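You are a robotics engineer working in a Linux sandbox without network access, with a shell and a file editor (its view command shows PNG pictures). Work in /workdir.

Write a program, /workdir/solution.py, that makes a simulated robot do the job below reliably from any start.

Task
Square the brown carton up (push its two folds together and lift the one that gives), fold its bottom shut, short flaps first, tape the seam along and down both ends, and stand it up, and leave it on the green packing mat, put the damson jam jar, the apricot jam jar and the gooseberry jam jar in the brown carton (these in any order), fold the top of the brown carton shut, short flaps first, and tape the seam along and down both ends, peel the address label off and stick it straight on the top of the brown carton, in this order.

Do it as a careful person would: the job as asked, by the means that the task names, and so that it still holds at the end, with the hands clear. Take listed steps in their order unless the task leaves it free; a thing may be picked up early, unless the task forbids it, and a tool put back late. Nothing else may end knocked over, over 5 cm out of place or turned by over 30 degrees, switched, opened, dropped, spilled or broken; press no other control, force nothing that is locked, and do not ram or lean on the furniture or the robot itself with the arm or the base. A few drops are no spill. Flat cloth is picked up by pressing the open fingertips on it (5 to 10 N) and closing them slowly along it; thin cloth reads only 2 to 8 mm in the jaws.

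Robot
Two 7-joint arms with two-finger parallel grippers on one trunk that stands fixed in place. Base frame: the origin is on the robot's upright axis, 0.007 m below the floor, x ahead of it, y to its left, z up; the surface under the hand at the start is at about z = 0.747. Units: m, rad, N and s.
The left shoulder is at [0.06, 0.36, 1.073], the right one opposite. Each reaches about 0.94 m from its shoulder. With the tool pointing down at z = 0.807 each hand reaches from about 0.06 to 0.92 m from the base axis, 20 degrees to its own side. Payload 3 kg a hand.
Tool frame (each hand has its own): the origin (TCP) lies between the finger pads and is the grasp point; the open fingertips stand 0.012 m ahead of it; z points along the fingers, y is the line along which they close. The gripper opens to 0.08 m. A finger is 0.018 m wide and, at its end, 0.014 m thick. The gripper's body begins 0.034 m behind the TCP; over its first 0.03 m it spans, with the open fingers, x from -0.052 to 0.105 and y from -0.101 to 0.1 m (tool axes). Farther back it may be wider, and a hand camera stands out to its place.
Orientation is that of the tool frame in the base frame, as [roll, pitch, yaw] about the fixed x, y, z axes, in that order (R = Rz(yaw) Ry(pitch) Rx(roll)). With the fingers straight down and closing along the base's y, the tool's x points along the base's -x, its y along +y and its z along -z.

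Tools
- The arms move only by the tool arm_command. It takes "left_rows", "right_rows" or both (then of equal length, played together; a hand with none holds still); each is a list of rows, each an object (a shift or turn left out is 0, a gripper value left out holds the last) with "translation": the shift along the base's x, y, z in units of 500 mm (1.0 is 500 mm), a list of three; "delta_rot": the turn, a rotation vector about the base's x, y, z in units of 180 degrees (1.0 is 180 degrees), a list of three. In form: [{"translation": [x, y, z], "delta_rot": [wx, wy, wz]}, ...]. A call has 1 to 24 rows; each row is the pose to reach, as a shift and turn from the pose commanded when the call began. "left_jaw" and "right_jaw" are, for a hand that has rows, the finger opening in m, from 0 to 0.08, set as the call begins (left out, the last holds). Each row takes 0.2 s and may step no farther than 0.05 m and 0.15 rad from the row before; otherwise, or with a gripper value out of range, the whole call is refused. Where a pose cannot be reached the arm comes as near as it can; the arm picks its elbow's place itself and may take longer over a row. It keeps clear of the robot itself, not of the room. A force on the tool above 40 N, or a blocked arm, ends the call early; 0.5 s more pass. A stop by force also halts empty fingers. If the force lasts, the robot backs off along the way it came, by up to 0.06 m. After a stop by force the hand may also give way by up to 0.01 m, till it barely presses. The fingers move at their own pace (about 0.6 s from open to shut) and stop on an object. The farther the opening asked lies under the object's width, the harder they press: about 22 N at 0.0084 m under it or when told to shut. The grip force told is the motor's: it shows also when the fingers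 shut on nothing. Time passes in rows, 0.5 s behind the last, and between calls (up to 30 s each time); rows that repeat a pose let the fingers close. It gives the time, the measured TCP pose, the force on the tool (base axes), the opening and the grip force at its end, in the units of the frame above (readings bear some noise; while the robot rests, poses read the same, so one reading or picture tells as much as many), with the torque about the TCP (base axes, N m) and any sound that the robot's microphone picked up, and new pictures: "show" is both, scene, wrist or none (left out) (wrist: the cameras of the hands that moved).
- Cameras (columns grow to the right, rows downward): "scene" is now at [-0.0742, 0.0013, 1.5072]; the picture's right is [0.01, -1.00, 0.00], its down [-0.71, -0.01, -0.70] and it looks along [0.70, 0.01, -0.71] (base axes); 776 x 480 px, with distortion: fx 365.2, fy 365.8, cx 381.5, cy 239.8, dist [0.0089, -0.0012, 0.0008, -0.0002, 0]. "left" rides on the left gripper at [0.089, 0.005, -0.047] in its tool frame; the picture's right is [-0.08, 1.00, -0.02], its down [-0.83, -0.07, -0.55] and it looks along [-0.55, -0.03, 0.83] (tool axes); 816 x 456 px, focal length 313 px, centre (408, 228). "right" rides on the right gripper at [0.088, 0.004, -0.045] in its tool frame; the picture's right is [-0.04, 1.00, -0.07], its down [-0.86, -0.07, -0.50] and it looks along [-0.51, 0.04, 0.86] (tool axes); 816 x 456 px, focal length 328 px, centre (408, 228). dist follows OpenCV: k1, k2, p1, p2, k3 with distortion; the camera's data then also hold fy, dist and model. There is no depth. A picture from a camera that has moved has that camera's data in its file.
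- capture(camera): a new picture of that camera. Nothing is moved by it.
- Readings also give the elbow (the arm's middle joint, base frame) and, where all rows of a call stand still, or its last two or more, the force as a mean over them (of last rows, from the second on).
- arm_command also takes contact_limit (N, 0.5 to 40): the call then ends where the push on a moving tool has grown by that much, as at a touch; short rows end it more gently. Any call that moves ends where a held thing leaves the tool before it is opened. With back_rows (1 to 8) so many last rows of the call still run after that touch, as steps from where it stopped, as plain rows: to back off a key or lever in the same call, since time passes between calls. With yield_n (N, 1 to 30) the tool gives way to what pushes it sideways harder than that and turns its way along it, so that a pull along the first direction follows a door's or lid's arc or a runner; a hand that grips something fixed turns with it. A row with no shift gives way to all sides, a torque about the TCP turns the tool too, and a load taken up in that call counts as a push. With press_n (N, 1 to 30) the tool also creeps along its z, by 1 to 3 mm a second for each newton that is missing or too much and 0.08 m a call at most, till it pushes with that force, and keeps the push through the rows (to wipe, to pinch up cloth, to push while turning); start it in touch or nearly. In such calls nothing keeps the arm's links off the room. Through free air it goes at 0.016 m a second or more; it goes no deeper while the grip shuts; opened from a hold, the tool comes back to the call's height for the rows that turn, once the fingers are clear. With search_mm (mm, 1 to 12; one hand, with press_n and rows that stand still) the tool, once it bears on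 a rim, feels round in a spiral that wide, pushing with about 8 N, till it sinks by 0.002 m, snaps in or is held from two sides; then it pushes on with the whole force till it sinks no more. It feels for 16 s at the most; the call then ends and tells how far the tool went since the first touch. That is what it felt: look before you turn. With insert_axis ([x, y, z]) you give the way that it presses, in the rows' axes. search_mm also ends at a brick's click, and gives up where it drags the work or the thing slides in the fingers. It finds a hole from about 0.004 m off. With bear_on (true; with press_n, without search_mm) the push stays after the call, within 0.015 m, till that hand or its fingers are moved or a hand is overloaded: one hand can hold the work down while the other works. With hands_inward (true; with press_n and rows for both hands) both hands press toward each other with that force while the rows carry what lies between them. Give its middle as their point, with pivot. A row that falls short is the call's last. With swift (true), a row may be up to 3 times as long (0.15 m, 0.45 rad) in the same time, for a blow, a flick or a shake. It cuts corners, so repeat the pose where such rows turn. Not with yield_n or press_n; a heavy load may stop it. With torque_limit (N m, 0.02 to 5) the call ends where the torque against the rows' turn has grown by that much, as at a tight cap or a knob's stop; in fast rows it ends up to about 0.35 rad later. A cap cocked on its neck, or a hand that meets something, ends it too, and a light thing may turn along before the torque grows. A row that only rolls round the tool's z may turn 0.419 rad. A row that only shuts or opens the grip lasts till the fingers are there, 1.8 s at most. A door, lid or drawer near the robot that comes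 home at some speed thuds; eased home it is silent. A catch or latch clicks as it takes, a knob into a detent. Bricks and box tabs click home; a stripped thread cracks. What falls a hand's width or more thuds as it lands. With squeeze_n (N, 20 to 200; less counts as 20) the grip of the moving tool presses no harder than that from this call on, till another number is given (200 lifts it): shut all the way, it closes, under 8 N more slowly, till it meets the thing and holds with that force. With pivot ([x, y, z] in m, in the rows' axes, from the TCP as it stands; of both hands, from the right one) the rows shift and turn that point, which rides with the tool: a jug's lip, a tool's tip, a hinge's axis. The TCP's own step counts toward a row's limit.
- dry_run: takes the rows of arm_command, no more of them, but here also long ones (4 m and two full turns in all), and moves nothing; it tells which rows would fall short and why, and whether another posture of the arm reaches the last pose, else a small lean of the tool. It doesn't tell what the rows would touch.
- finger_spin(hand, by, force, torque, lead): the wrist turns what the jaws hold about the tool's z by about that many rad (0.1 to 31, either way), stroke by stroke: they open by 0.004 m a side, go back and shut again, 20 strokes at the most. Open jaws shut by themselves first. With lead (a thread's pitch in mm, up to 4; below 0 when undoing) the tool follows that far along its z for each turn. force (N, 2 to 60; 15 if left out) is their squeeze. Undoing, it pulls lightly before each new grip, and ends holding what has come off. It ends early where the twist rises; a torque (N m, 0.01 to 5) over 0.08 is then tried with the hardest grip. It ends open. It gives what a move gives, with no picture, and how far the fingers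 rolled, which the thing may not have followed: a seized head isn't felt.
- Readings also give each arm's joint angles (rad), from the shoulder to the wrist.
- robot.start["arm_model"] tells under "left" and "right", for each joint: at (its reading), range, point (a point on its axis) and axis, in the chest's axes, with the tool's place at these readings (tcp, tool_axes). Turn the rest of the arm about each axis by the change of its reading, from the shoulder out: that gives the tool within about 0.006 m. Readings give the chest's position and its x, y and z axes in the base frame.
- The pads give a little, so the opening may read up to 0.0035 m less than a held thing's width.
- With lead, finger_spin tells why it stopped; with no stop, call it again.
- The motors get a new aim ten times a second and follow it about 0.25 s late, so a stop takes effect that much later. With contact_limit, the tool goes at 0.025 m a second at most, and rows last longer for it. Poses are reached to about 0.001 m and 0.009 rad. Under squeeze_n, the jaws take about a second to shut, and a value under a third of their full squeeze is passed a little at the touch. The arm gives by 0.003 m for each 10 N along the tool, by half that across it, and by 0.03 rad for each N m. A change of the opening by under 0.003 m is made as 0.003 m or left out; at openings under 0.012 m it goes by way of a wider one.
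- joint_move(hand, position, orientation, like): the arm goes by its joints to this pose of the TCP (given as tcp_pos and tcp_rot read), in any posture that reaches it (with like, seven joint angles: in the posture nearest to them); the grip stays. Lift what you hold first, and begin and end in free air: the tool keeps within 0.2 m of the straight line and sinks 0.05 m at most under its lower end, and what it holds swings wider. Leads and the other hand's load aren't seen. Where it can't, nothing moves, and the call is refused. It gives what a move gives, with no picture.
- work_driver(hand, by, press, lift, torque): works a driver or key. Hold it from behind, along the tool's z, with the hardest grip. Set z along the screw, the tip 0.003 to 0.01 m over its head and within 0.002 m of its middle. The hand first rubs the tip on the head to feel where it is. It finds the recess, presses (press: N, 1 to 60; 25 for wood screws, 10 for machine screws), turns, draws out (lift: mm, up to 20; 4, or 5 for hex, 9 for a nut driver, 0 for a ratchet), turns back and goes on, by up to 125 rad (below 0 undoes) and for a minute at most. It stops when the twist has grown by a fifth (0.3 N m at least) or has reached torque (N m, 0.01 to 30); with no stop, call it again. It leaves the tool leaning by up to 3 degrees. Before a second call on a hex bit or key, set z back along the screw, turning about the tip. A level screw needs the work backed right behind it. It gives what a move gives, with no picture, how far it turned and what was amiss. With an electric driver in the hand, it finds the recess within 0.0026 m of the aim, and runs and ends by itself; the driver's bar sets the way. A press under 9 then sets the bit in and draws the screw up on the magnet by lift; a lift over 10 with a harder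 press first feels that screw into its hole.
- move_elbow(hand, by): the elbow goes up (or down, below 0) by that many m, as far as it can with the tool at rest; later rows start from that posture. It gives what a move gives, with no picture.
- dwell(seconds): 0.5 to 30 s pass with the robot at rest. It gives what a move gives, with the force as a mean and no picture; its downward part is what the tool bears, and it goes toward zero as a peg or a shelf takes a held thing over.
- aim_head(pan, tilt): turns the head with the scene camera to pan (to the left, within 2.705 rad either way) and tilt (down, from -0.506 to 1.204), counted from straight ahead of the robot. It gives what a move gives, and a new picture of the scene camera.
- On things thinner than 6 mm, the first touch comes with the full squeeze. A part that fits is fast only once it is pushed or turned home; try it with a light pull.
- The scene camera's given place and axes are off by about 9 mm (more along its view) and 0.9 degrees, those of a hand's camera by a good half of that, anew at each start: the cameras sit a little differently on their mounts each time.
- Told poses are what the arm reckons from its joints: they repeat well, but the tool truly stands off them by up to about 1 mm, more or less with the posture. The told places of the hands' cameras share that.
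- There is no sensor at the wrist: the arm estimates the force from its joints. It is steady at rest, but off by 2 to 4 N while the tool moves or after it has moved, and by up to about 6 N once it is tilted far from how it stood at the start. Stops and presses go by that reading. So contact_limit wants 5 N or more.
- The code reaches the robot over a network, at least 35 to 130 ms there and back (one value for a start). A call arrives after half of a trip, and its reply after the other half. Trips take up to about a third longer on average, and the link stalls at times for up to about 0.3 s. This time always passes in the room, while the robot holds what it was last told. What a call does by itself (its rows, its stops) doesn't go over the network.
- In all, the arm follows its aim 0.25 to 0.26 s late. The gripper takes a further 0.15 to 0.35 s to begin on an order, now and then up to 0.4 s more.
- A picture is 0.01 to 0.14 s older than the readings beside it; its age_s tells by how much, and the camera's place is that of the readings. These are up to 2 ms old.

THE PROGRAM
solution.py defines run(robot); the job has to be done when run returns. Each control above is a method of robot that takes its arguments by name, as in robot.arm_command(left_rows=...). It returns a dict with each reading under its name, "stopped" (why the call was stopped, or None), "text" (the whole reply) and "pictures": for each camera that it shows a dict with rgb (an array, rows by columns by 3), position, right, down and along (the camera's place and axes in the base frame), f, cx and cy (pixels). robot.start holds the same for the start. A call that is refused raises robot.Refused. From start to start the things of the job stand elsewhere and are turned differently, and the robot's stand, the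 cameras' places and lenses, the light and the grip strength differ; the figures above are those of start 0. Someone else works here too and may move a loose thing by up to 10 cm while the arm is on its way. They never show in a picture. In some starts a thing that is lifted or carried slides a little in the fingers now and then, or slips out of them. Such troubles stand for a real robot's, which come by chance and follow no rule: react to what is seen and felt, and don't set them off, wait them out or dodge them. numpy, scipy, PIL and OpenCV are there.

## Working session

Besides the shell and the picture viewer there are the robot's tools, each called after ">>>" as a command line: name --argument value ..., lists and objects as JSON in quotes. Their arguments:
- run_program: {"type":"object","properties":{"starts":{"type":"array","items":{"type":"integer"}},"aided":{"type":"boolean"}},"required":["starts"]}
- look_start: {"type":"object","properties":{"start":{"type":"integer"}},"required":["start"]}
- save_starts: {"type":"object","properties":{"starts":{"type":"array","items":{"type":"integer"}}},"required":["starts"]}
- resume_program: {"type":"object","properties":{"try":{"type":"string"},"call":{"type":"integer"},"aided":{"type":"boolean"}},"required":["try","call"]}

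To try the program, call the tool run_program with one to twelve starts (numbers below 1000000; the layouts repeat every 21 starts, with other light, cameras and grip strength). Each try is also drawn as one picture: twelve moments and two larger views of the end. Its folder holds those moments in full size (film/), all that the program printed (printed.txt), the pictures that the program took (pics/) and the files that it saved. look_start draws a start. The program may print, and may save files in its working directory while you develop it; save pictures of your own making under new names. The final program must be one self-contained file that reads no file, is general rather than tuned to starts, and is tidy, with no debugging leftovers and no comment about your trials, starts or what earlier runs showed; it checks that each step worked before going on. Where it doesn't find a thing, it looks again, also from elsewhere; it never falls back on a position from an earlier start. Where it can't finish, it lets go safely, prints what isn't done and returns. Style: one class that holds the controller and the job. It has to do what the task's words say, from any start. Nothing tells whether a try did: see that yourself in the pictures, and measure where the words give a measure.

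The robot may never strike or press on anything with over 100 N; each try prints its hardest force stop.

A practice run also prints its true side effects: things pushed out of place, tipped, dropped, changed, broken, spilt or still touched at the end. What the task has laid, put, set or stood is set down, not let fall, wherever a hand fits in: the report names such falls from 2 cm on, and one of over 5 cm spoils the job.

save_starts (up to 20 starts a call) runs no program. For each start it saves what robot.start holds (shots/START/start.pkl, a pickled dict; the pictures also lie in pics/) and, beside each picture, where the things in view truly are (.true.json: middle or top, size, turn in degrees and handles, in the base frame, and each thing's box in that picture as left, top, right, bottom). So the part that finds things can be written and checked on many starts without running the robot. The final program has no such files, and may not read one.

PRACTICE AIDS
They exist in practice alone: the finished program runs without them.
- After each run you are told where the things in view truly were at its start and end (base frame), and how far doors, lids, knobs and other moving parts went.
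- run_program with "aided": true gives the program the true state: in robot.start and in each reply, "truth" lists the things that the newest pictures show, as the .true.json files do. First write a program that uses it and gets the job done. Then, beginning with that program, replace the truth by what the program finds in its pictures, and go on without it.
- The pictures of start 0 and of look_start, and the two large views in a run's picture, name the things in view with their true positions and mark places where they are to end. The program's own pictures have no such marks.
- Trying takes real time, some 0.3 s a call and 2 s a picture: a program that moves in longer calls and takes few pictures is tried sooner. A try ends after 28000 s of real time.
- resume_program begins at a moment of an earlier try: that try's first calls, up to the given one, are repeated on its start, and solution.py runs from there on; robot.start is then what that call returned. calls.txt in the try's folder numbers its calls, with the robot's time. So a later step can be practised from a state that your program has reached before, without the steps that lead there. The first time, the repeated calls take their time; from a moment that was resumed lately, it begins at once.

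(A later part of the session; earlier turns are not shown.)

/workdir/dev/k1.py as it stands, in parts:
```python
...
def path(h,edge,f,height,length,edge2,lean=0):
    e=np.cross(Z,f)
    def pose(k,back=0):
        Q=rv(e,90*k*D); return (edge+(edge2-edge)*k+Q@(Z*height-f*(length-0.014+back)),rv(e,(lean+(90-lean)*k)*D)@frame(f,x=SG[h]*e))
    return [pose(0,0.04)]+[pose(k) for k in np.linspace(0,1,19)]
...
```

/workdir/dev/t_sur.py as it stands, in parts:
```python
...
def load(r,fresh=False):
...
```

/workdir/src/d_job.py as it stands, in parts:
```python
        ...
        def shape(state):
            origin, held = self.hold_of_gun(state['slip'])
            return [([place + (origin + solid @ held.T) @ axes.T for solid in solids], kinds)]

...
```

View /workdir/runs/076_start142/film.png

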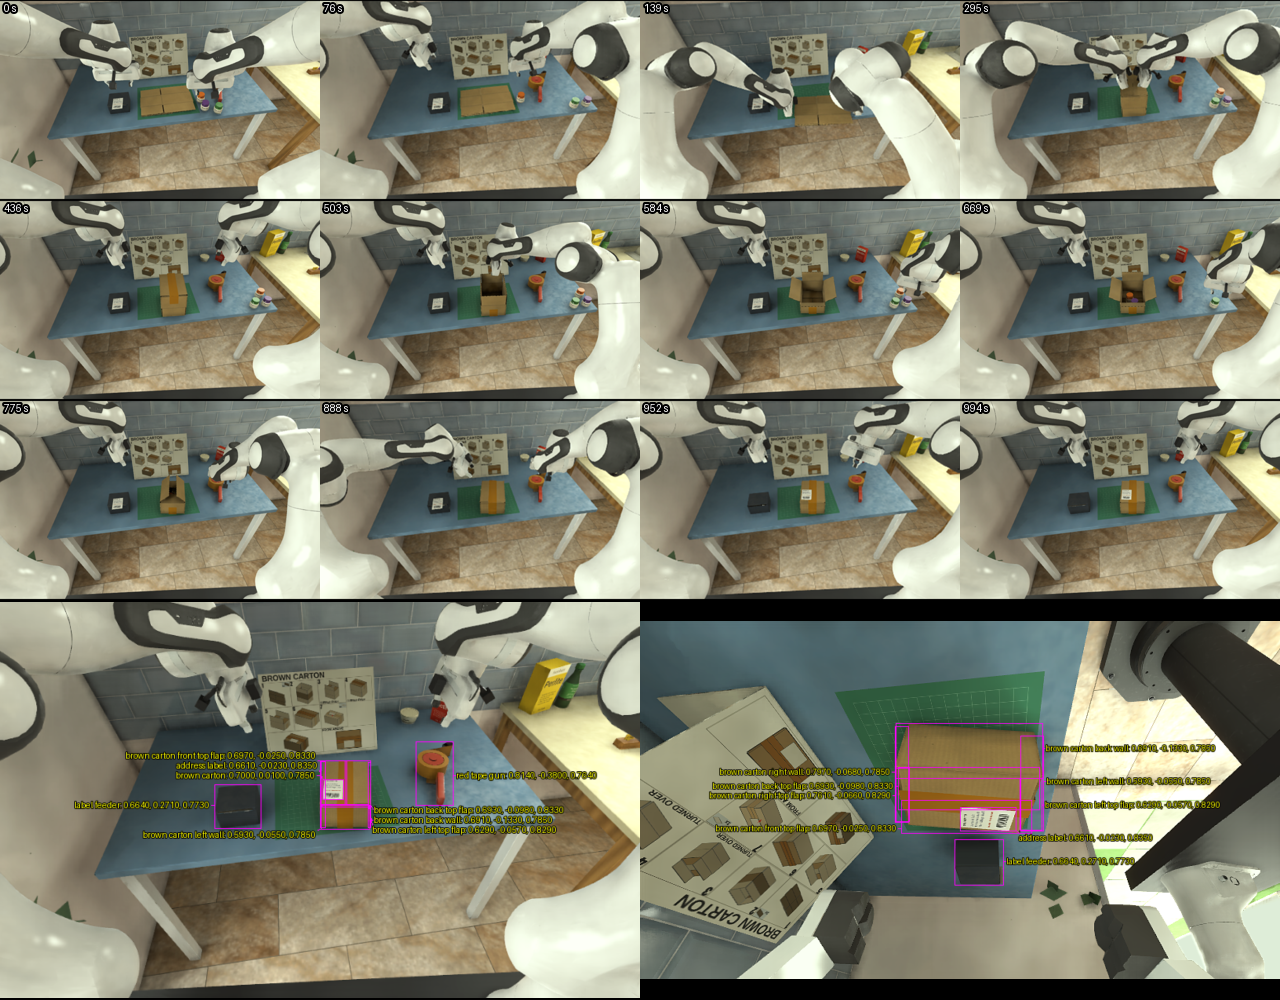

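```bash
cd /workdir; ls runs/076_start142/pics | grep png | tr '\n' ' '; echo; cat runs/076_start142/pics/$(ls runs/076_start142/pics | grep json | tail -1); echo; grep -n "    def " solution.py
```

```text
000_left.png 000_right.png 000_scene.png 004_scene.png 005_left.png 006_right.png 009_left.png 010_right.png 014_left.png 015_right.png 019_left.png 020_right.png 025_right.png 026_scene.png 041_right.png 042_scene.png 057_right.png 058_scene.png 074_scene.png 075_left.png 076_right.png 082_scene.png 099_scene.png 100_left.png 101_right.png 104_scene.png 138_scene.png 139_left.png 140_right.png 144_scene.png 155_scene.png 156_left.png 157_right.png 162_scene.png 172_scene.png 173_left.png 174_right.png 177_scene.png 188_scene.png 189_left.png 190_right.png 193_scene.png 203_scene.png 204_left.png 205_right.png 209_right.png 210_scene.png 220_scene.png 221_left.png 224_scene.png 287_scene.png 288_left.png 289_right.png 294_scene.png 306_scene.png 307_left.png 308_right.png 312_scene.png 322_scene.png 323_left.png 324_right.png 327_scene.png 337_scene.png 338_left.png 339_right.png 342_scene.png 351_scene.png 352_left.png 353_right.png 356_scene.png 369_scene.png 370_left.png 371_right.png 375_right.png 376_scene.png 390_right.png 396_scene.png 397_left.png 398_right.png 402_right.png 403_scene.png 417_right.png 423_scene.png 424_left.png 425_right.png 429_right.png 430_scene.png 443_right.png 448_scene.png 449_left.png 450_right.png 453_scene.png 476_scene.png 477_left.png 478_right.png 482_right.png 483_scene.png 492_scene.png 493_left.png 496_scene.png 554_scene.png 555_left.png 556_right.png 560_left.png 561_scene.png 590_scene.png 591_left.png 592_right.png 608_scene.png 609_left.png 610_right.png 
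{"position": [0.6709, -0.4039, 1.0985], "right": [-0.9974, 0.0338, -0.063], "down": [-0.0277, 0.6289, 0.7769], "along": [0.0659, 0.7767, -0.6264], "f": 340.2, "cx": 408.0, "cy": 228.0, "age_s": 0.037}
129:    def __init__(self, robot):
143:    def pose(self, hand):
146:    def force(self, hand):
149:    def heard(self, sound):
152:    def glide(self, ways, step=0.04, swivel=0.13, jaw=None, softly=False, **options):
177:    def change(start, goal):
180:    def order(self, control, goals, arguments):
195:    def move(self, hand, *poses, **options):
198:    def move_both(self, pose_of, *stages, **options):
201:    def shift(self, hand, *shifts, **options):
204:    def grip(self, hand, jaw, squeeze=200):
208:    def grasp(self, hand, least, most):
212:    def wait(self, seconds):
215:    def touch(self, hand, depth):
225:    def posture(hand, place, axes):
227:        def between(a, b, axis):
254:    def swing(self, hand, pose):
267:    def stand_by(self, *hands, aside=0.0):
274:    def carries(self, hand):
277:    def let_go(self):
291:    def look(self, *cameras):
295:    def develop(self, camera, picture):
304:    def sort_colours(self, shot):
314:    def balance(self, shots):
323:    def project(self, shot, points, trim=None):
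335:    def sample(self, shot, image, points):
340:    def shows(shot, pixels, kinds):
346:    def share(self, shots, points, kinds):
355:    def agreement(self, shots, marks, places, yaw=0.0):
360:    def search(self, shots, marks, places, yaws):
365:    def edges(self, shot, solids, kinds, reach, trim=None):
405:    def fit(self, shots, shape, guess, slack, reaches=(20, 12, 6, 4, 3, 3)):
415:        def state(x):
420:        def misses(x):
440:    def settle(self, shots, shape, guess):
444:    def panels(self, box):
465:    def carton_shape(self, box):
468:    def gun_shape(self, gun):
473:    def sheet_shape(self, size, kind):
476:    def table_top(self, step, height=0.0, near=None, span=0.13):
483:    def locate(self, shots, marks, height, step, yaws=(0,), near=None, avoid=()):
494:    def calibrate(self, doubt):
507:    def find_flat_carton(self, shots):
521:    def shade(self, shots, box, offset):
527:    def card_map(self, shot):
537:    def cover(self, shots, maps, box):
546:    def rims(self, shots, end, box):
574:    def tune(box, dials, merit):
582:    def find_carton(self, shots, box, loose=None):
598:    def find_mat(self, shots):
605:    def find_gun(self, shots, near=None):
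615:    def lid_colours(self, kind):
619:    def find_jar(self, shots, kind, near=None):
621:        def lid(colours, jar):
624:        def refine(place):
642:    def find_label(self, shots, near=None):
655:    def tour(self, aside=0.0):
657:        def pose(hand, x, y, z, bearing, tilt):
668:    def seek(self, name, find, shots=None):
677:    def home_in(self, hand, name, find, thing, hover):
679:        def is_expected(found):
697:    def expect(self, stance, place, yaw):
701:    def inspect(self, loose=None, others=()):
719:    def check_unmoved(self):
728:    def attempt(self, action, *arguments):
736:    def achieve(self, action, done, tries=3, **expected):
746:    def require(fact, failure):
750:    def is_at(self, goal, distance, angle):
754:    def ahead_and_left(self):
759:    def survey(self):
771:    def plan(self, shots):
778:        def merit(bay):
802:    def lift_jar(self, kind):
804:        def finger_room(jar, out):
809:        def grip_pose(jar, above):
816:        def hover(jar):
828:    def park_jar(self, kind):
838:    def make_room(self):
846:    def drag(self):
853:        def pose(thing, share, height):
873:    def fold_pose(self, hand, across, height, tilt):
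879:    def push_square(self):
883:        def pose(hand, angle, gap=0.0, above=0.0):
908:    def feel_table(self):
918:    def square_up(self):
922:    def tip_up(self, stance, yaw):
936:        def pose(share, back=0.0):
951:    def pinch_pose(self, box, wall, aside=0.0, tilt=15):
958:    def slide_to(self, goal, wall):
962:        def pose(share):
975:    def crease_bottom_short_flaps(self):
977:        def pose(hand, outward, height, tilt=30):
993:    def flap_pose(self, hand, angle, radius, tilt, above=0.0, face=1):
999:    def end_flap_pose(self, hand, angle, radius, above=0.0, *, face, tilt, aside, finger):
1006:    def on_flap(self, out, distance, rim, angle, radius, face):
1011:    def crease_bottom_long_flaps(self):
1021:    def shut_bottom(self):
1022:        def flaps(which):
1025:        def turn_to(goal):
1040:    def tumble(self):
1045:        def pose(hand, gap, share, above=0.0):
1062:    def stand_up(self):
1063:        def turn_over():
1076:    def gun_pose(self, gun, above=0.0):
1080:    def take_gun(self):
1081:        def hover(gun):
1093:    def hold_of_gun(self, slip=(0, 0, 0)):
1098:    def gauge_gun(self):
1105:        def shape(state):
1115:    def roller_pose(self, slip, roller, axes):
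1120:    def return_gun(self):
1128:    def lay_tape(self, end):
1136:        def gun(along, height, pitch, aside=0.0):
1141:        def holder(along, aside, height, tilt=42, bearing=28):
1145:        def roll(*stages, step=0.004):
1148:        def press_on(side, depth, pitch):
1188:    def tape_cover(self):
1195:    def tape(self, end):
1213:    def flare_long_flaps(self):
1214:        def pose(hand, angle, radius=0.05, above=0.0):
1225:    def hold_far_flap(self):
1233:    def flare_near_flap(self):
1244:    def seat_pose(self, seat):
1247:    def load_jar(self, kind, seat):
1257:    def jar_is_in(self, kind, seat):
1262:    def fill(self):
1278:    def crease_top(self):
1300:    def shut_top(self):
1301:        def is_folded():
1309:    def label_pose(self, thing, along, height, slope):
1321:    def peel_label(self):
1322:        def hover(label):
1334:    def lay_label(self):
1353:    def find_stuck_label(self):
1359:    def press_label(self, label):
1367:    def stick_label(self):
1385:    def steps(self):
1392:    def work(self):
```

```bash
cd /workdir; sed -n 272,292p solution.py; sed -n 675,756p solution.py; sed -n 800,846p solution.py; sed -n 1076,1128p solution.py; sed -n 1186,1212p solution.py; sed -n 1244,1277p solution.py; sed -n 1365,1405p solution.py
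```

```text
            self.swing(hand, (middle + 0.24 * out + vec(-0.02 - aside, 0, self.table + 0.34 + aside), leaning(out, 15)))

    def carries(self, hand):
        return self.reply[hand + '_grip_width'] > 0.012 and self.reply[hand + '_gripper_force'] > 12

    def let_go(self):
        """Lowers what is carried till it rests, eases the fingers open and draws the hands out and up."""
        if self.carries('right'):
            with suppress(InterruptedError):
                self.shift('right', (self.table + HANDLE[2] - self.aim['right'][0][2]) * Z, step=0.005, contact_limit=10)
        for hand in SIDE:
            place, axes = self.aim[hand]
            back = place - 0.02 * axes[:, 2]
            with suppress(InterruptedError):
                self.grip(hand, min(self.reply[hand + '_grip_width'] + 0.014, 0.08))
                self.move(hand, (back, axes), (vec(*back[:2], max(back[2], self.table + 0.28)), axes), step=0.015)

    # ------------------------------------------------------------------ seeing

    def look(self, *cameras):
        self.wait(0.5)
        return found

    def home_in(self, hand, name, find, thing, hover):
        """Hovers over a thing and follows it till it is seen where the hand expects it."""
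        def is_expected(found):
            return found and np.linalg.norm(found['place'] - thing['place']) < 0.012

        for _ in range(5):
            hover(thing)
            seen = find(self.look(hand, 'scene'), near=thing['place'])
            if is_expected(seen):
                return seen
            self.shift(hand, 0.06 * Z)
            if not seen:
                self.let_go()
                seen = self.seek(name, find)
                if is_expected(seen):
                    hover(seen)
                    return seen
            thing = seen
        raise RuntimeError(f'the {name} cannot be pinned down')

    def expect(self, stance, place, yaw):
        """The carton as it would be in another stance and place."""
        return {**self.box, 'stance': stance, 'yaw': yaw, 'place': vec(*place[:2], self.table + STANCES[stance][1])}

    def inspect(self, loose=None, others=()):
        """Looks at the carton from three sides; others are the stances that it may have instead of the expected."""
        for aside in (0.0, 0.05, 0.1):
            self.stand_by(aside=aside)
            self.move_both(self.aim.get, (), jaw=0.08)
            self.shots = self.look('scene', *SIDE)
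            box = self.find_carton(self.shots, self.box, loose)
            if box['match'] < 0.55:
                guesses = [self.expect(stance, box['place'], self.box['yaw'] + quarter * np.pi / 2)
                           for stance in {self.box['stance'], *others} for quarter in (0, -1, 1)]
                guesses += [{**self.box, 'angle': angle * DEG} for angle in (2, 45) if loose == 'angle']
                box = max([box] + [self.find_carton(self.shots, guess, loose) for guess in guesses],
                          key=lambda found: found['score'])
            if box['match'] > 0.35:
                self.box = box
                return
        raise RuntimeError('the carton is not to be made out')

    def check_unmoved(self):
        """Breaks off if card now shows where the last look saw the table, or the mat where it saw card."""
        before, now = self.shots[0], self.look('scene')[0]
        pixels = self.project(now, self.table_top(0.005, near=self.box['place'], span=0.3)[:, None] + ring(0.005, [0], 6))
        changed = (self.shows(before, pixels, ['table', 'mat']) & self.shows(now, pixels, ['card'])
                   | self.shows(before, pixels, ['card']) & self.shows(now, pixels, ['mat']))
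        if changed.all(1).sum() > 25:
            raise InterruptedError('the carton has moved')

    def attempt(self, action, *arguments):
        try:
            action(*arguments)
            return True
        except InterruptedError:
            self.let_go()
            return False

    def achieve(self, action, done, tries=3, **expected):
        """Repeats an action on the carton, with a look after each time, till it has worked."""
        for _ in range(tries):
            if done():
                return True
            self.attempt(action)
            self.inspect(**expected)
        return done()

    @staticmethod
    def require(fact, failure):
        if not fact:
            raise RuntimeError(failure)

    def is_at(self, goal, distance, angle):
        return (np.linalg.norm((self.box['place'] - goal['place'])[:2]) < distance
                and abs(wrap(self.box['yaw'] - goal['yaw'])) < angle * DEG)

    def ahead_and_left(self):
        return turn(Z, self.box['yaw']).T[:2]

            room[np.linalg.norm(spots - self.spots[kind], axis=1) < 0.078] = -1

    def lift_jar(self, kind):
        """Takes a jar by its lid with the right hand; returns the tool's axes."""
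        def finger_room(jar, out):
            gaps = [np.linalg.norm(jar['place'] + offset * np.cross(out, Z) - other['place'])
                    for name, other in self.jars.items() if name != kind for offset in (-0.04, 0.04)]
            return min([0.037, *gaps])

        def grip_pose(jar, above):
            reach = (jar['place'] - SHOULDER) * (1, 1, 0)
            lack = np.linalg.norm(reach) - 0.75
            out = max((turn(Z, twist) @ unit(reach) for twist in (0, 0.3, -0.3, 0.6, -0.6)), key=partial(finger_room, jar))
            axes = leaning(out, -280 * lack / (out @ unit(reach))) if lack > 0.02 else leaning(-out, 0)
            return vec(*jar['place'][:2], self.table + JAR_GRIP) - above * axes[:, 2], axes

        def hover(jar):
            self.swing('right', grip_pose(jar, 0.16))
            self.move('right', grip_pose(jar, 0.056), jaw=0.062)

        find = partial(self.find_jar, kind=kind)
        jar = self.jars[kind] = self.home_in('right', LIDS[kind] + ' jar', find, self.jars[kind], hover)
        self.move('right', moved(grip_pose(jar, 0), 0.03 * Z), grip_pose(jar, 0), step=0.008)
        self.grasp('right', 0.034, 0.056)
        self.shift('right', 0.03 * Z, step=0.006)
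        self.move('right', grip_pose(jar, 0.1), step=0.02)
        return self.aim['right'][1]

    def park_jar(self, kind):
        spot, axes = self.spots[kind], self.lift_jar(kind)
        down = vec(*spot[:2], self.table + JAR_GRIP), axes
        self.move('right', moved(down, 0.09 * Z), moved(down, 0.018 * Z), step=0.025)
        self.jars[kind] = {'place': spot + JAR * Z}
        self.parked.add(kind)
        self.move('right', down, step=0.004)
        self.grip('right', 0.062)
        self.shift('right', 0.13 * Z)

    def make_room(self):
        self.survey()
        for kind in sorted(LIDS, key=lambda lid: np.linalg.norm(self.jars[lid]['place'] - SHOULDER)):
            self.require(any(self.attempt(self.park_jar, kind) for _ in range(4)), 'a jar is in the way')
        self.inspect()
        self.achieve(self.drag, lambda: self.is_at(self.bay, 0.008, 4), tries=6)
        self.require(self.is_at(self.bay, 0.02, 12), 'the flat carton will not slide')

    def drag(self):
    def gun_pose(self, gun, above=0.0):
        """The hand on the lying gun's handle, leaning back so that the handle's end is propped against it."""
        return posed(gun, HANDLE + above * vec(-0.3, 0, 1)), leaning(-heading(gun['yaw']), 17)

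    def take_gun(self):
        def hover(gun):
            self.swing('right', self.gun_pose(gun, 0.16))
            self.move('right', self.gun_pose(gun, 0.1), jaw=0.08)

        self.gun = self.home_in('right', 'tape gun', self.find_gun, self.gun, hover)
        self.gun_home = self.gun_home or self.gun
        self.move('right', self.gun_pose(self.gun, 0.03), jaw=0.05, step=0.015)
        self.move('right', self.gun_pose(self.gun), step=0.005, contact_limit=14)
        self.grasp('right', 0.016, 0.028)
        self.shift('right', 0.02 * Z, step=0.005)
        self.move('right', self.gun_pose(self.gun, 0.15), step=0.015)

    def hold_of_gun(self, slip=(0, 0, 0)):
        """The gun's origin and axes in the tool frame, after it slid by (x, z) and drooped in the fingers."""
        axes = leaning(-X, 17).T @ turn(Y, slip[2])
        return axes @ (vec(slip[0], 0, slip[1]) - HANDLE), axes

    def gauge_gun(self):
        """Sees from the side how far the gun has slid in the hand, if by more than the pictures' noise."""
        self.move('left', (self.aim['left'][0], leaning(Y, 50)))
        shots = self.look('scene', 'left')
        place, axes = self.pose('right')
        (solids, kinds), = self.gun_shape({'place': 0 * Z, 'yaw': 0})

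        def shape(state):
            origin, held = self.hold_of_gun(state['slip'])
            return [([place + (origin + solid @ held.T) @ axes.T for solid in solids], kinds)]

        # With its handle's end propped against the hand, the gun droops as it sinks in the fingers.
        guesses = [{'slip': droop * vec(0, -0.09, 1)} for droop in (0, 0.1, 0.2)]
        seen = max((self.fit(shots, shape, guess, {'slip': vec(0.005, 0.003, 0.04)}, (6, 4, 3, 3)) for guess in guesses),
                   key=lambda fitted: fitted['match'])
        return seen['slip'] * (seen['match'] > 0.2 and (abs(seen['slip']) > (0.007, 0.007, 0.06)).any())

    def roller_pose(self, slip, roller, axes):
        """The tool pose that puts the gun's roller there, with the gun's axes so."""
        origin, held = self.hold_of_gun(slip)
        return roller - axes @ held.T @ (origin + held @ ROLLER), axes @ held.T

    def return_gun(self):
        self.gun, self.gun_home = self.gun_home, None
        self.move('right', self.gun_pose(self.gun, 0.15), step=0.03, swivel=0.1)
        self.move('right', moved(self.gun_pose(self.gun), 0.03 * Z), step=0.02)
        self.move('right', self.gun_pose(self.gun), step=0.004, contact_limit=14)
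        self.grip('right', 0.05)
        self.move('right', self.gun_pose(self.gun, 0.17), step=0.02)

    def lay_tape(self, end):
        return all(stuck)

    def tape_cover(self):
        """The share of the seam that shows more orange than the card to either side of it."""
        strips = posed(self.box, grid(np.linspace(-0.094, 0.094, 12), (-0.047, -0.011, 0.011, 0.047), [LID]))
        tints = [self.sample(shot, shot.hue, strips).sum(-1).reshape(-1, 4) @ vec(-0.5, 0.5, 0.5, -0.5)
                 for shot in self.shots]
        return (np.nan_to_num(tints).max(0) > 0.17).mean()

    def tape(self, end):
        for _ in range(3):
            self.require(any(self.attempt(self.take_gun) for _ in range(4)), 'the tape gun cannot be held')
            try:
                ends_taped = self.lay_tape(end)
            except InterruptedError:
                ends_taped = False
                for hand in SIDE:
                    self.attempt(self.shift, hand, 0.05 * Z, vec(0, 0.1 * SIDE[hand], 0.14))
            if self.carries('right'):
                self.attempt(self.return_gun)
            self.inspect()
            if ends_taped and self.tape_cover() > 0.95:
                return
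        self.require(self.tape_cover() > 0.8, 'the tape does not hold')

    # ------------------------------------------------------------------ filling and shutting

    def seat_pose(self, seat):
        return posed(self.box, vec(*seat, JAR_GRIP + 2.4 * BOARD - LID)), leaning(-self.ahead_and_left()[0], 0)

    def load_jar(self, kind, seat):
        down = self.seat_pose(seat)
        self.lift_jar(kind)
        self.shift('right', 0.08 * Z, step=0.025)
        self.move('right', moved(down, 0.17 * Z), moved(down, 0.11 * Z), step=0.025, swivel=0.1)
        self.move('right', moved(down, 0.018 * Z), step=0.01)
        self.move('right', down, step=0.003)
        self.grip('right', self.reply['right_grip_width'] + 0.009)
        self.shift('right', 0.05 * Z, step=0.01)

    def jar_is_in(self, kind, seat):
        self.move('right', moved(self.seat_pose(seat), 0.165 * Z))
        inside = posed(self.box, patch(LENGTH - 0.04, WIDTH - 0.04, 21) + 0.01 * Z)
        return self.agreement(self.look('right'), [(ring(0.01, [0]), self.lid_colours(kind))], inside).max() > 0.8

    def fill(self):
        """Bends the top flaps out of the hand's way and sets the jars in."""
        for flare, which in ((self.flare_long_flaps, LONG), (self.flare_near_flap, 3)):
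            self.require(self.achieve(flare, lambda: self.box['flaps'][TOP, which].max() < -40 * DEG, loose=TOP),
                         'the top flaps will not open')
        for kind, seat in zip(LIDS, ((-0.06, -0.014), (-0.002, 0.018), (0.046, -0.018))):
            for _ in range(4):
                self.attempt(self.load_jar, kind, seat)
                is_in = self.jar_is_in(kind, seat)
                self.inspect(loose=TOP)
                if is_in:
                    del self.jars[kind]
                    break
            else:
                raise RuntimeError(f'the {LIDS[kind]} jar is not in the carton')

        self.shift('left', 0.15 * Z)

    def stick_label(self):
        on_feeder, pressed = True, False
        for _ in range(4):
            label = self.find_stuck_label()
            if label:
                pressed = self.attempt(self.press_label, label)
            elif not on_feeder or self.attempt(self.peel_label):
                self.attempt(self.lay_label)
            self.inspect()
            if pressed:
                break
            on_feeder = self.find_label(self.shots, self.label['place'])
        label = self.find_stuck_label()
        self.require(pressed and label, 'the label is not on the carton')
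        self.require(abs(wrap(label['yaw'] - self.box['yaw'], np.pi)) < 10 * DEG, 'the label is askew')

    # ------------------------------------------------------------------ the job

    def steps(self):
        return [('make room', self.make_room), ('square the carton up', self.square_up),
                ('fold its bottom shut', self.shut_bottom), ('tape its bottom', partial(self.tape, BOTTOM)),
                ('stand it on the mat', self.stand_up), ('put the jars in', self.fill),
                ('fold its top shut', self.shut_top), ('tape its top', partial(self.tape, TOP)),
                ('stick the label on', self.stick_label)]

    def work(self):
        steps = self.steps()
        for index, (_, step) in enumerate(steps):
            try:
                step()
            except (RuntimeError, InterruptedError) as trouble:
                self.let_go()
                print(f'Not done ({trouble}):', ', '.join(name for name, _ in steps[index:]))
                return
        print('The carton is packed, taped and labelled.')


def run(robot):
    Packer(robot).work()
```

```bash
cd /workdir; cat > dev/seq076.py <<'EOF'
import glob,os,re,sys
def groups(d):
    fs=sorted((int(os.path.basename(f)[:-4].split('_')[0]),os.path.basename(f)[:-4].split('_')[1]) for f in glob.glob(d+'/pics/*.png'))
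    fs=[f for f in fs if f[0]>0]
    gs=[]
    for n,c in fs:
        if gs and n==gs[-1][-1][0]+1: gs[-1].append((n,c))
        else: gs.append([(n,c)])
    return gs
if __name__=='__main__':
    for d in sorted(glob.glob('runs/076_start*')):
        gs=groups(d)
        print(d[-3:],len(gs),' '.join(f"{g[0][0]}{''.join(c[0] for n,c in g).replace('slr','A')}" for g in gs))
EOF
python3 dev/seq076.py
```

```text
142 52 4A 9lr 14lr 19lr 25rs 41rs 57rs 74A 82s 99A 104s 138A 144s 155A 162s 172A 177s 188A 193s 203A 209rs 220sl 224s 287A 294s 306A 312s 322A 327s 337A 342s 351A 356s 369A 375rs 390r 396A 402rs 417r 423A 429rs 443r 448A 453s 476A 482rs 492sl 496s 554A 560ls 590A 608A
143 54 4A 9lr 14lr 18lr 25rs 41rs 57rs 75A 83s 99A 107s 121A 126s 158A 164s 175A 182s 192A 197s 208A 213s 223A 229rs 239sl 243s 306A 313s 325A 331s 341A 346s 356A 361s 370A 375s 388A 394rs 409r 415A 421rs 436r 442A 448rs 463r 468A 473s 496A 502rs 512sl 516s 581A 587ls 615A 633A
144 54 4A 9lr 14lr 19lr 25rs 41rs 57rs 75A 83s 100A 108s 122A 127s 159A 165s 176A 183s 193A 198s 209A 214s 224A 230rs 240sl 244s 305A 312s 324A 330s 340A 345s 355A 360s 369A 374s 387A 393rs 408r 414A 420rs 435r 440A 446rs 461r 466A 471s 494A 500rs 510sl 514s 573A 579ls 609A 627A
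145 55 4A 9lr 14lr 19lr 25rs 41rs 48rs 64rs 82A 90s 105A 113s 129A 134s 166A 172s 183A 190s 200A 205s 216A 221s 231A 237rs 247sl 251s 312A 319s 331A 337s 347A 352s 362A 367s 376A 381s 394A 400rs 414r 420A 426rs 441r 446A 452rs 466r 471A 476s 499A 505rs 515sl 519s 579A 585ls 614A 632A
146 57 4A 9lr 14lr 18l 20r 25rs 41rs 57rs 75A 83s 100A 105s 136A 142s 153A 160s 170A 175s 186A 191s 201A 207rs 218sl 222s 283A 290s 302A 308s 318A 323s 333A 338s 347A 352s 366A 372rs 386r 392A 398rs 413r 419A 425rs 439r 444A 449s 472A 478rs 488sl 492s 552A 558ls 568A 573lr 577lr 581lr 611A 629A
148 53 4A 9lr 14lr 18l 20r 25rs 41rs 57rs 75A 83s 99A 104s 137A 143s 154A 161s 171A 176s 187A 192s 202A 208rs 218sl 222s 283A 290s 302A 308s 318A 323s 333A 338s 347A 352s 366A 372rs 386r 392A 398rs 413r 419A 425rs 439r 444A 449s 472A 478rs 488sl 492s 549A 555ls 584A 602A
154 55 4A 9lr 14lr 18l 20r 25rs 41rs 57rs 75A 83s 101A 109s 126A 131s 166A 172s 183A 190s 200A 205s 216A 221s 231A 237rs 247sl 251s 311A 318s 330A 336s 346A 351s 361A 366s 375A 380s 393A 399rs 413r 418A 424rs 439r 444A 450rs 464r 469A 474s 497A 503rs 513sl 517s 575A 581ls 609A 627A
157 54 4A 9lr 14lr 19lr 25rs 41rs 57rs 75A 83s 97A 105s 118A 123s 154A 160s 171A 178s 188A 193s 204A 209s 219A 225rs 235sl 239s 296A 303s 315A 321s 331A 336s 346A 351s 360A 365s 378A 384rs 399r 405A 411rs 426r 432A 438rs 453r 458A 463s 486A 492rs 502sl 506s 562A 568ls 596A 614A
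158 54 5A 10lr 15lr 19lr 26rs 42rs 58rs 75A 83s 101A 109s 125A 130s 166A 172s 183A 190s 200A 205s 216A 221s 231A 237rs 247sl 251s 311A 318s 330A 336s 346A 351s 361A 366s 375A 380s 393A 399rs 414r 420A 426rs 441r 446A 452rs 467r 472A 477s 500A 506rs 516sl 520s 576A 582ls 612A 630A
160 54 4A 9lr 14lr 19lr 25rs 41rs 57rs 74A 82s 101A 109s 126A 131s 165A 171s 182A 189s 199A 204s 215A 220s 230A 236rs 246sl 250s 311A 318s 330A 336s 346A 351s 361A 366s 375A 380s 393A 399rs 414r 420A 426rs 440r 445A 451rs 465r 470A 475s 498A 504rs 514sl 518s 576A 582ls 611A 629A
161 56 4A 9lr 14lr 19lr 25rs 41rs 57rs 75A 83s 103A 111s 126A 133s 149A 154s 189A 195s 206A 213s 223A 228s 239A 244s 254A 260rs 270sl 274s 333A 340s 352A 358s 368A 373s 383A 388s 397A 402s 415A 421rs 436r 441A 447rs 462r 467A 473rs 487r 492A 497s 520A 526rs 536sl 540s 597A 603ls 632A 650A
162 56 4A 9lr 14lr 19lr 25rs 41rs 57rs 74A 82s 97A 102s 133A 139s 150A 157s 167A 172s 183A 188s 198A 204rs 215sl 219s 283A 290s 302A 308s 318A 323s 333A 338s 347A 352s 366A 372rs 387r 393A 399rs 410r 415A 421rs 427rs 442r 447A 453rs 468r 473A 478s 501A 507rs 517sl 521s 579A 585ls 613A 631A
```

```bash
cd /workdir; export OMP_NUM_THREADS=1; cat > dev/m076.py <<'EOF'
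import sys,glob,json,numpy as np,cv2
sys.path.insert(0,'dev')
from seq076 import groups
def tag(g): return ''.join(c[0] for n,c in g).replace('slr','A')
def im(d,n,c): return cv2.imread(f'{d}/pics/{n:03d}_{c}.png')
def tile(ims,cols,name):
    h=max(i.shape[0] for i in ims); w=max(i.shape[1] for i in ims)
    rows=-(-len(ims)//cols); out=np.zeros((rows*h,cols*w,3),np.uint8)
    for k,i in enumerate(ims): out[k//cols*h:k//cols*h+i.shape[0],k%cols*w:k%cols*w+i.shape[1]]=i
    cv2.imwrite(f'dev/pics/{name}.png',out)
def lab(i,t):
    i=np.ascontiguousarray(i); cv2.putText(i,t,(3,16),0,0.55,(0,255,255),2); return i
def proj(d,n,c,p):
    j=json.load(open(f'{d}/pics/{n:03d}_{c}.json')); v=np.array(p)-j['position']
    z=v@j['along']; return j['cx']+j['f']*(v@j['right'])/z, j['cy']+j['f']*(v@j['down'])/z
def centre(d,g):
    a=[json.load(open(f'{d}/pics/{n:03d}_{c}.json'))['position'] for n,c in g[1:]]
    m=np.mean(a,0); return np.array([m[0]+0.02,m[1],0.80])
def crop(d,n,c,p,w,h,s):
    u,v=proj(d,n,c,p); i=im(d,n,c)
    return cv2.resize(cv2.getRectSubPix(i,(w,h),(u,v)),None,fx=s,fy=s,interpolation=cv2.INTER_CUBIC)
def three(d,g):
    p=centre(d,g)
    a=crop(d,*g[0],p,100,100,2.0); b=crop(d,*g[1],p,230,200,1.0); c=crop(d,*g[2],p,230,200,1.0)
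    return lab(np.hstack([a,b,c]),d[-3:])
bot,jar,top,end=[],[],[],[]
for d in sorted(glob.glob('runs/076_start*')):
    gs=groups(d); t=[tag(g) for g in gs]
    sl=[i for i,x in enumerate(t) if x=='sl']
    bot.append(three(d,gs[sl[0]+2])); top.append(three(d,gs[sl[-1]+2])); end.append(three(d,gs[-1]))
    r=[i for i,x in enumerate(t) if x=='r'][-1]
    jar.append(lab(cv2.resize(im(d,*gs[r][0])[0:360,170:650],None,fx=.8,fy=.8),d[-3:]))
tile(bot,2,'v_bot'); tile(top,2,'v_top'); tile(end,2,'v_end'); tile(jar,4,'v_jar')
EOF
python3 dev/m076.py; ls dev/pics/v_*
```

```text
ls: cannot access 'dev/pics/v_*': No such file or directory
```

View /workdir/dev/pics/v_bot.png

```text
The path /workdir/dev/pics/v_bot.png does not exist. Please provide a valid path.
```

View /workdir/dev/pics/v_jar.png

```text
The path /workdir/dev/pics/v_jar.png does not exist. Please provide a valid path.
```

View /workdir/dev/pics/v_end.png

```text
The path /workdir/dev/pics/v_end.png does not exist. Please provide a valid path.
```

```bash
cd /workdir; export OMP_NUM_THREADS=1; mkdir -p dev/pics; python3 dev/m076.py; ls dev/pics/v_*
```

```text
dev/pics/v_bot.png
dev/pics/v_end.png
dev/pics/v_jar.png
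dev/pics/v_top.png
```

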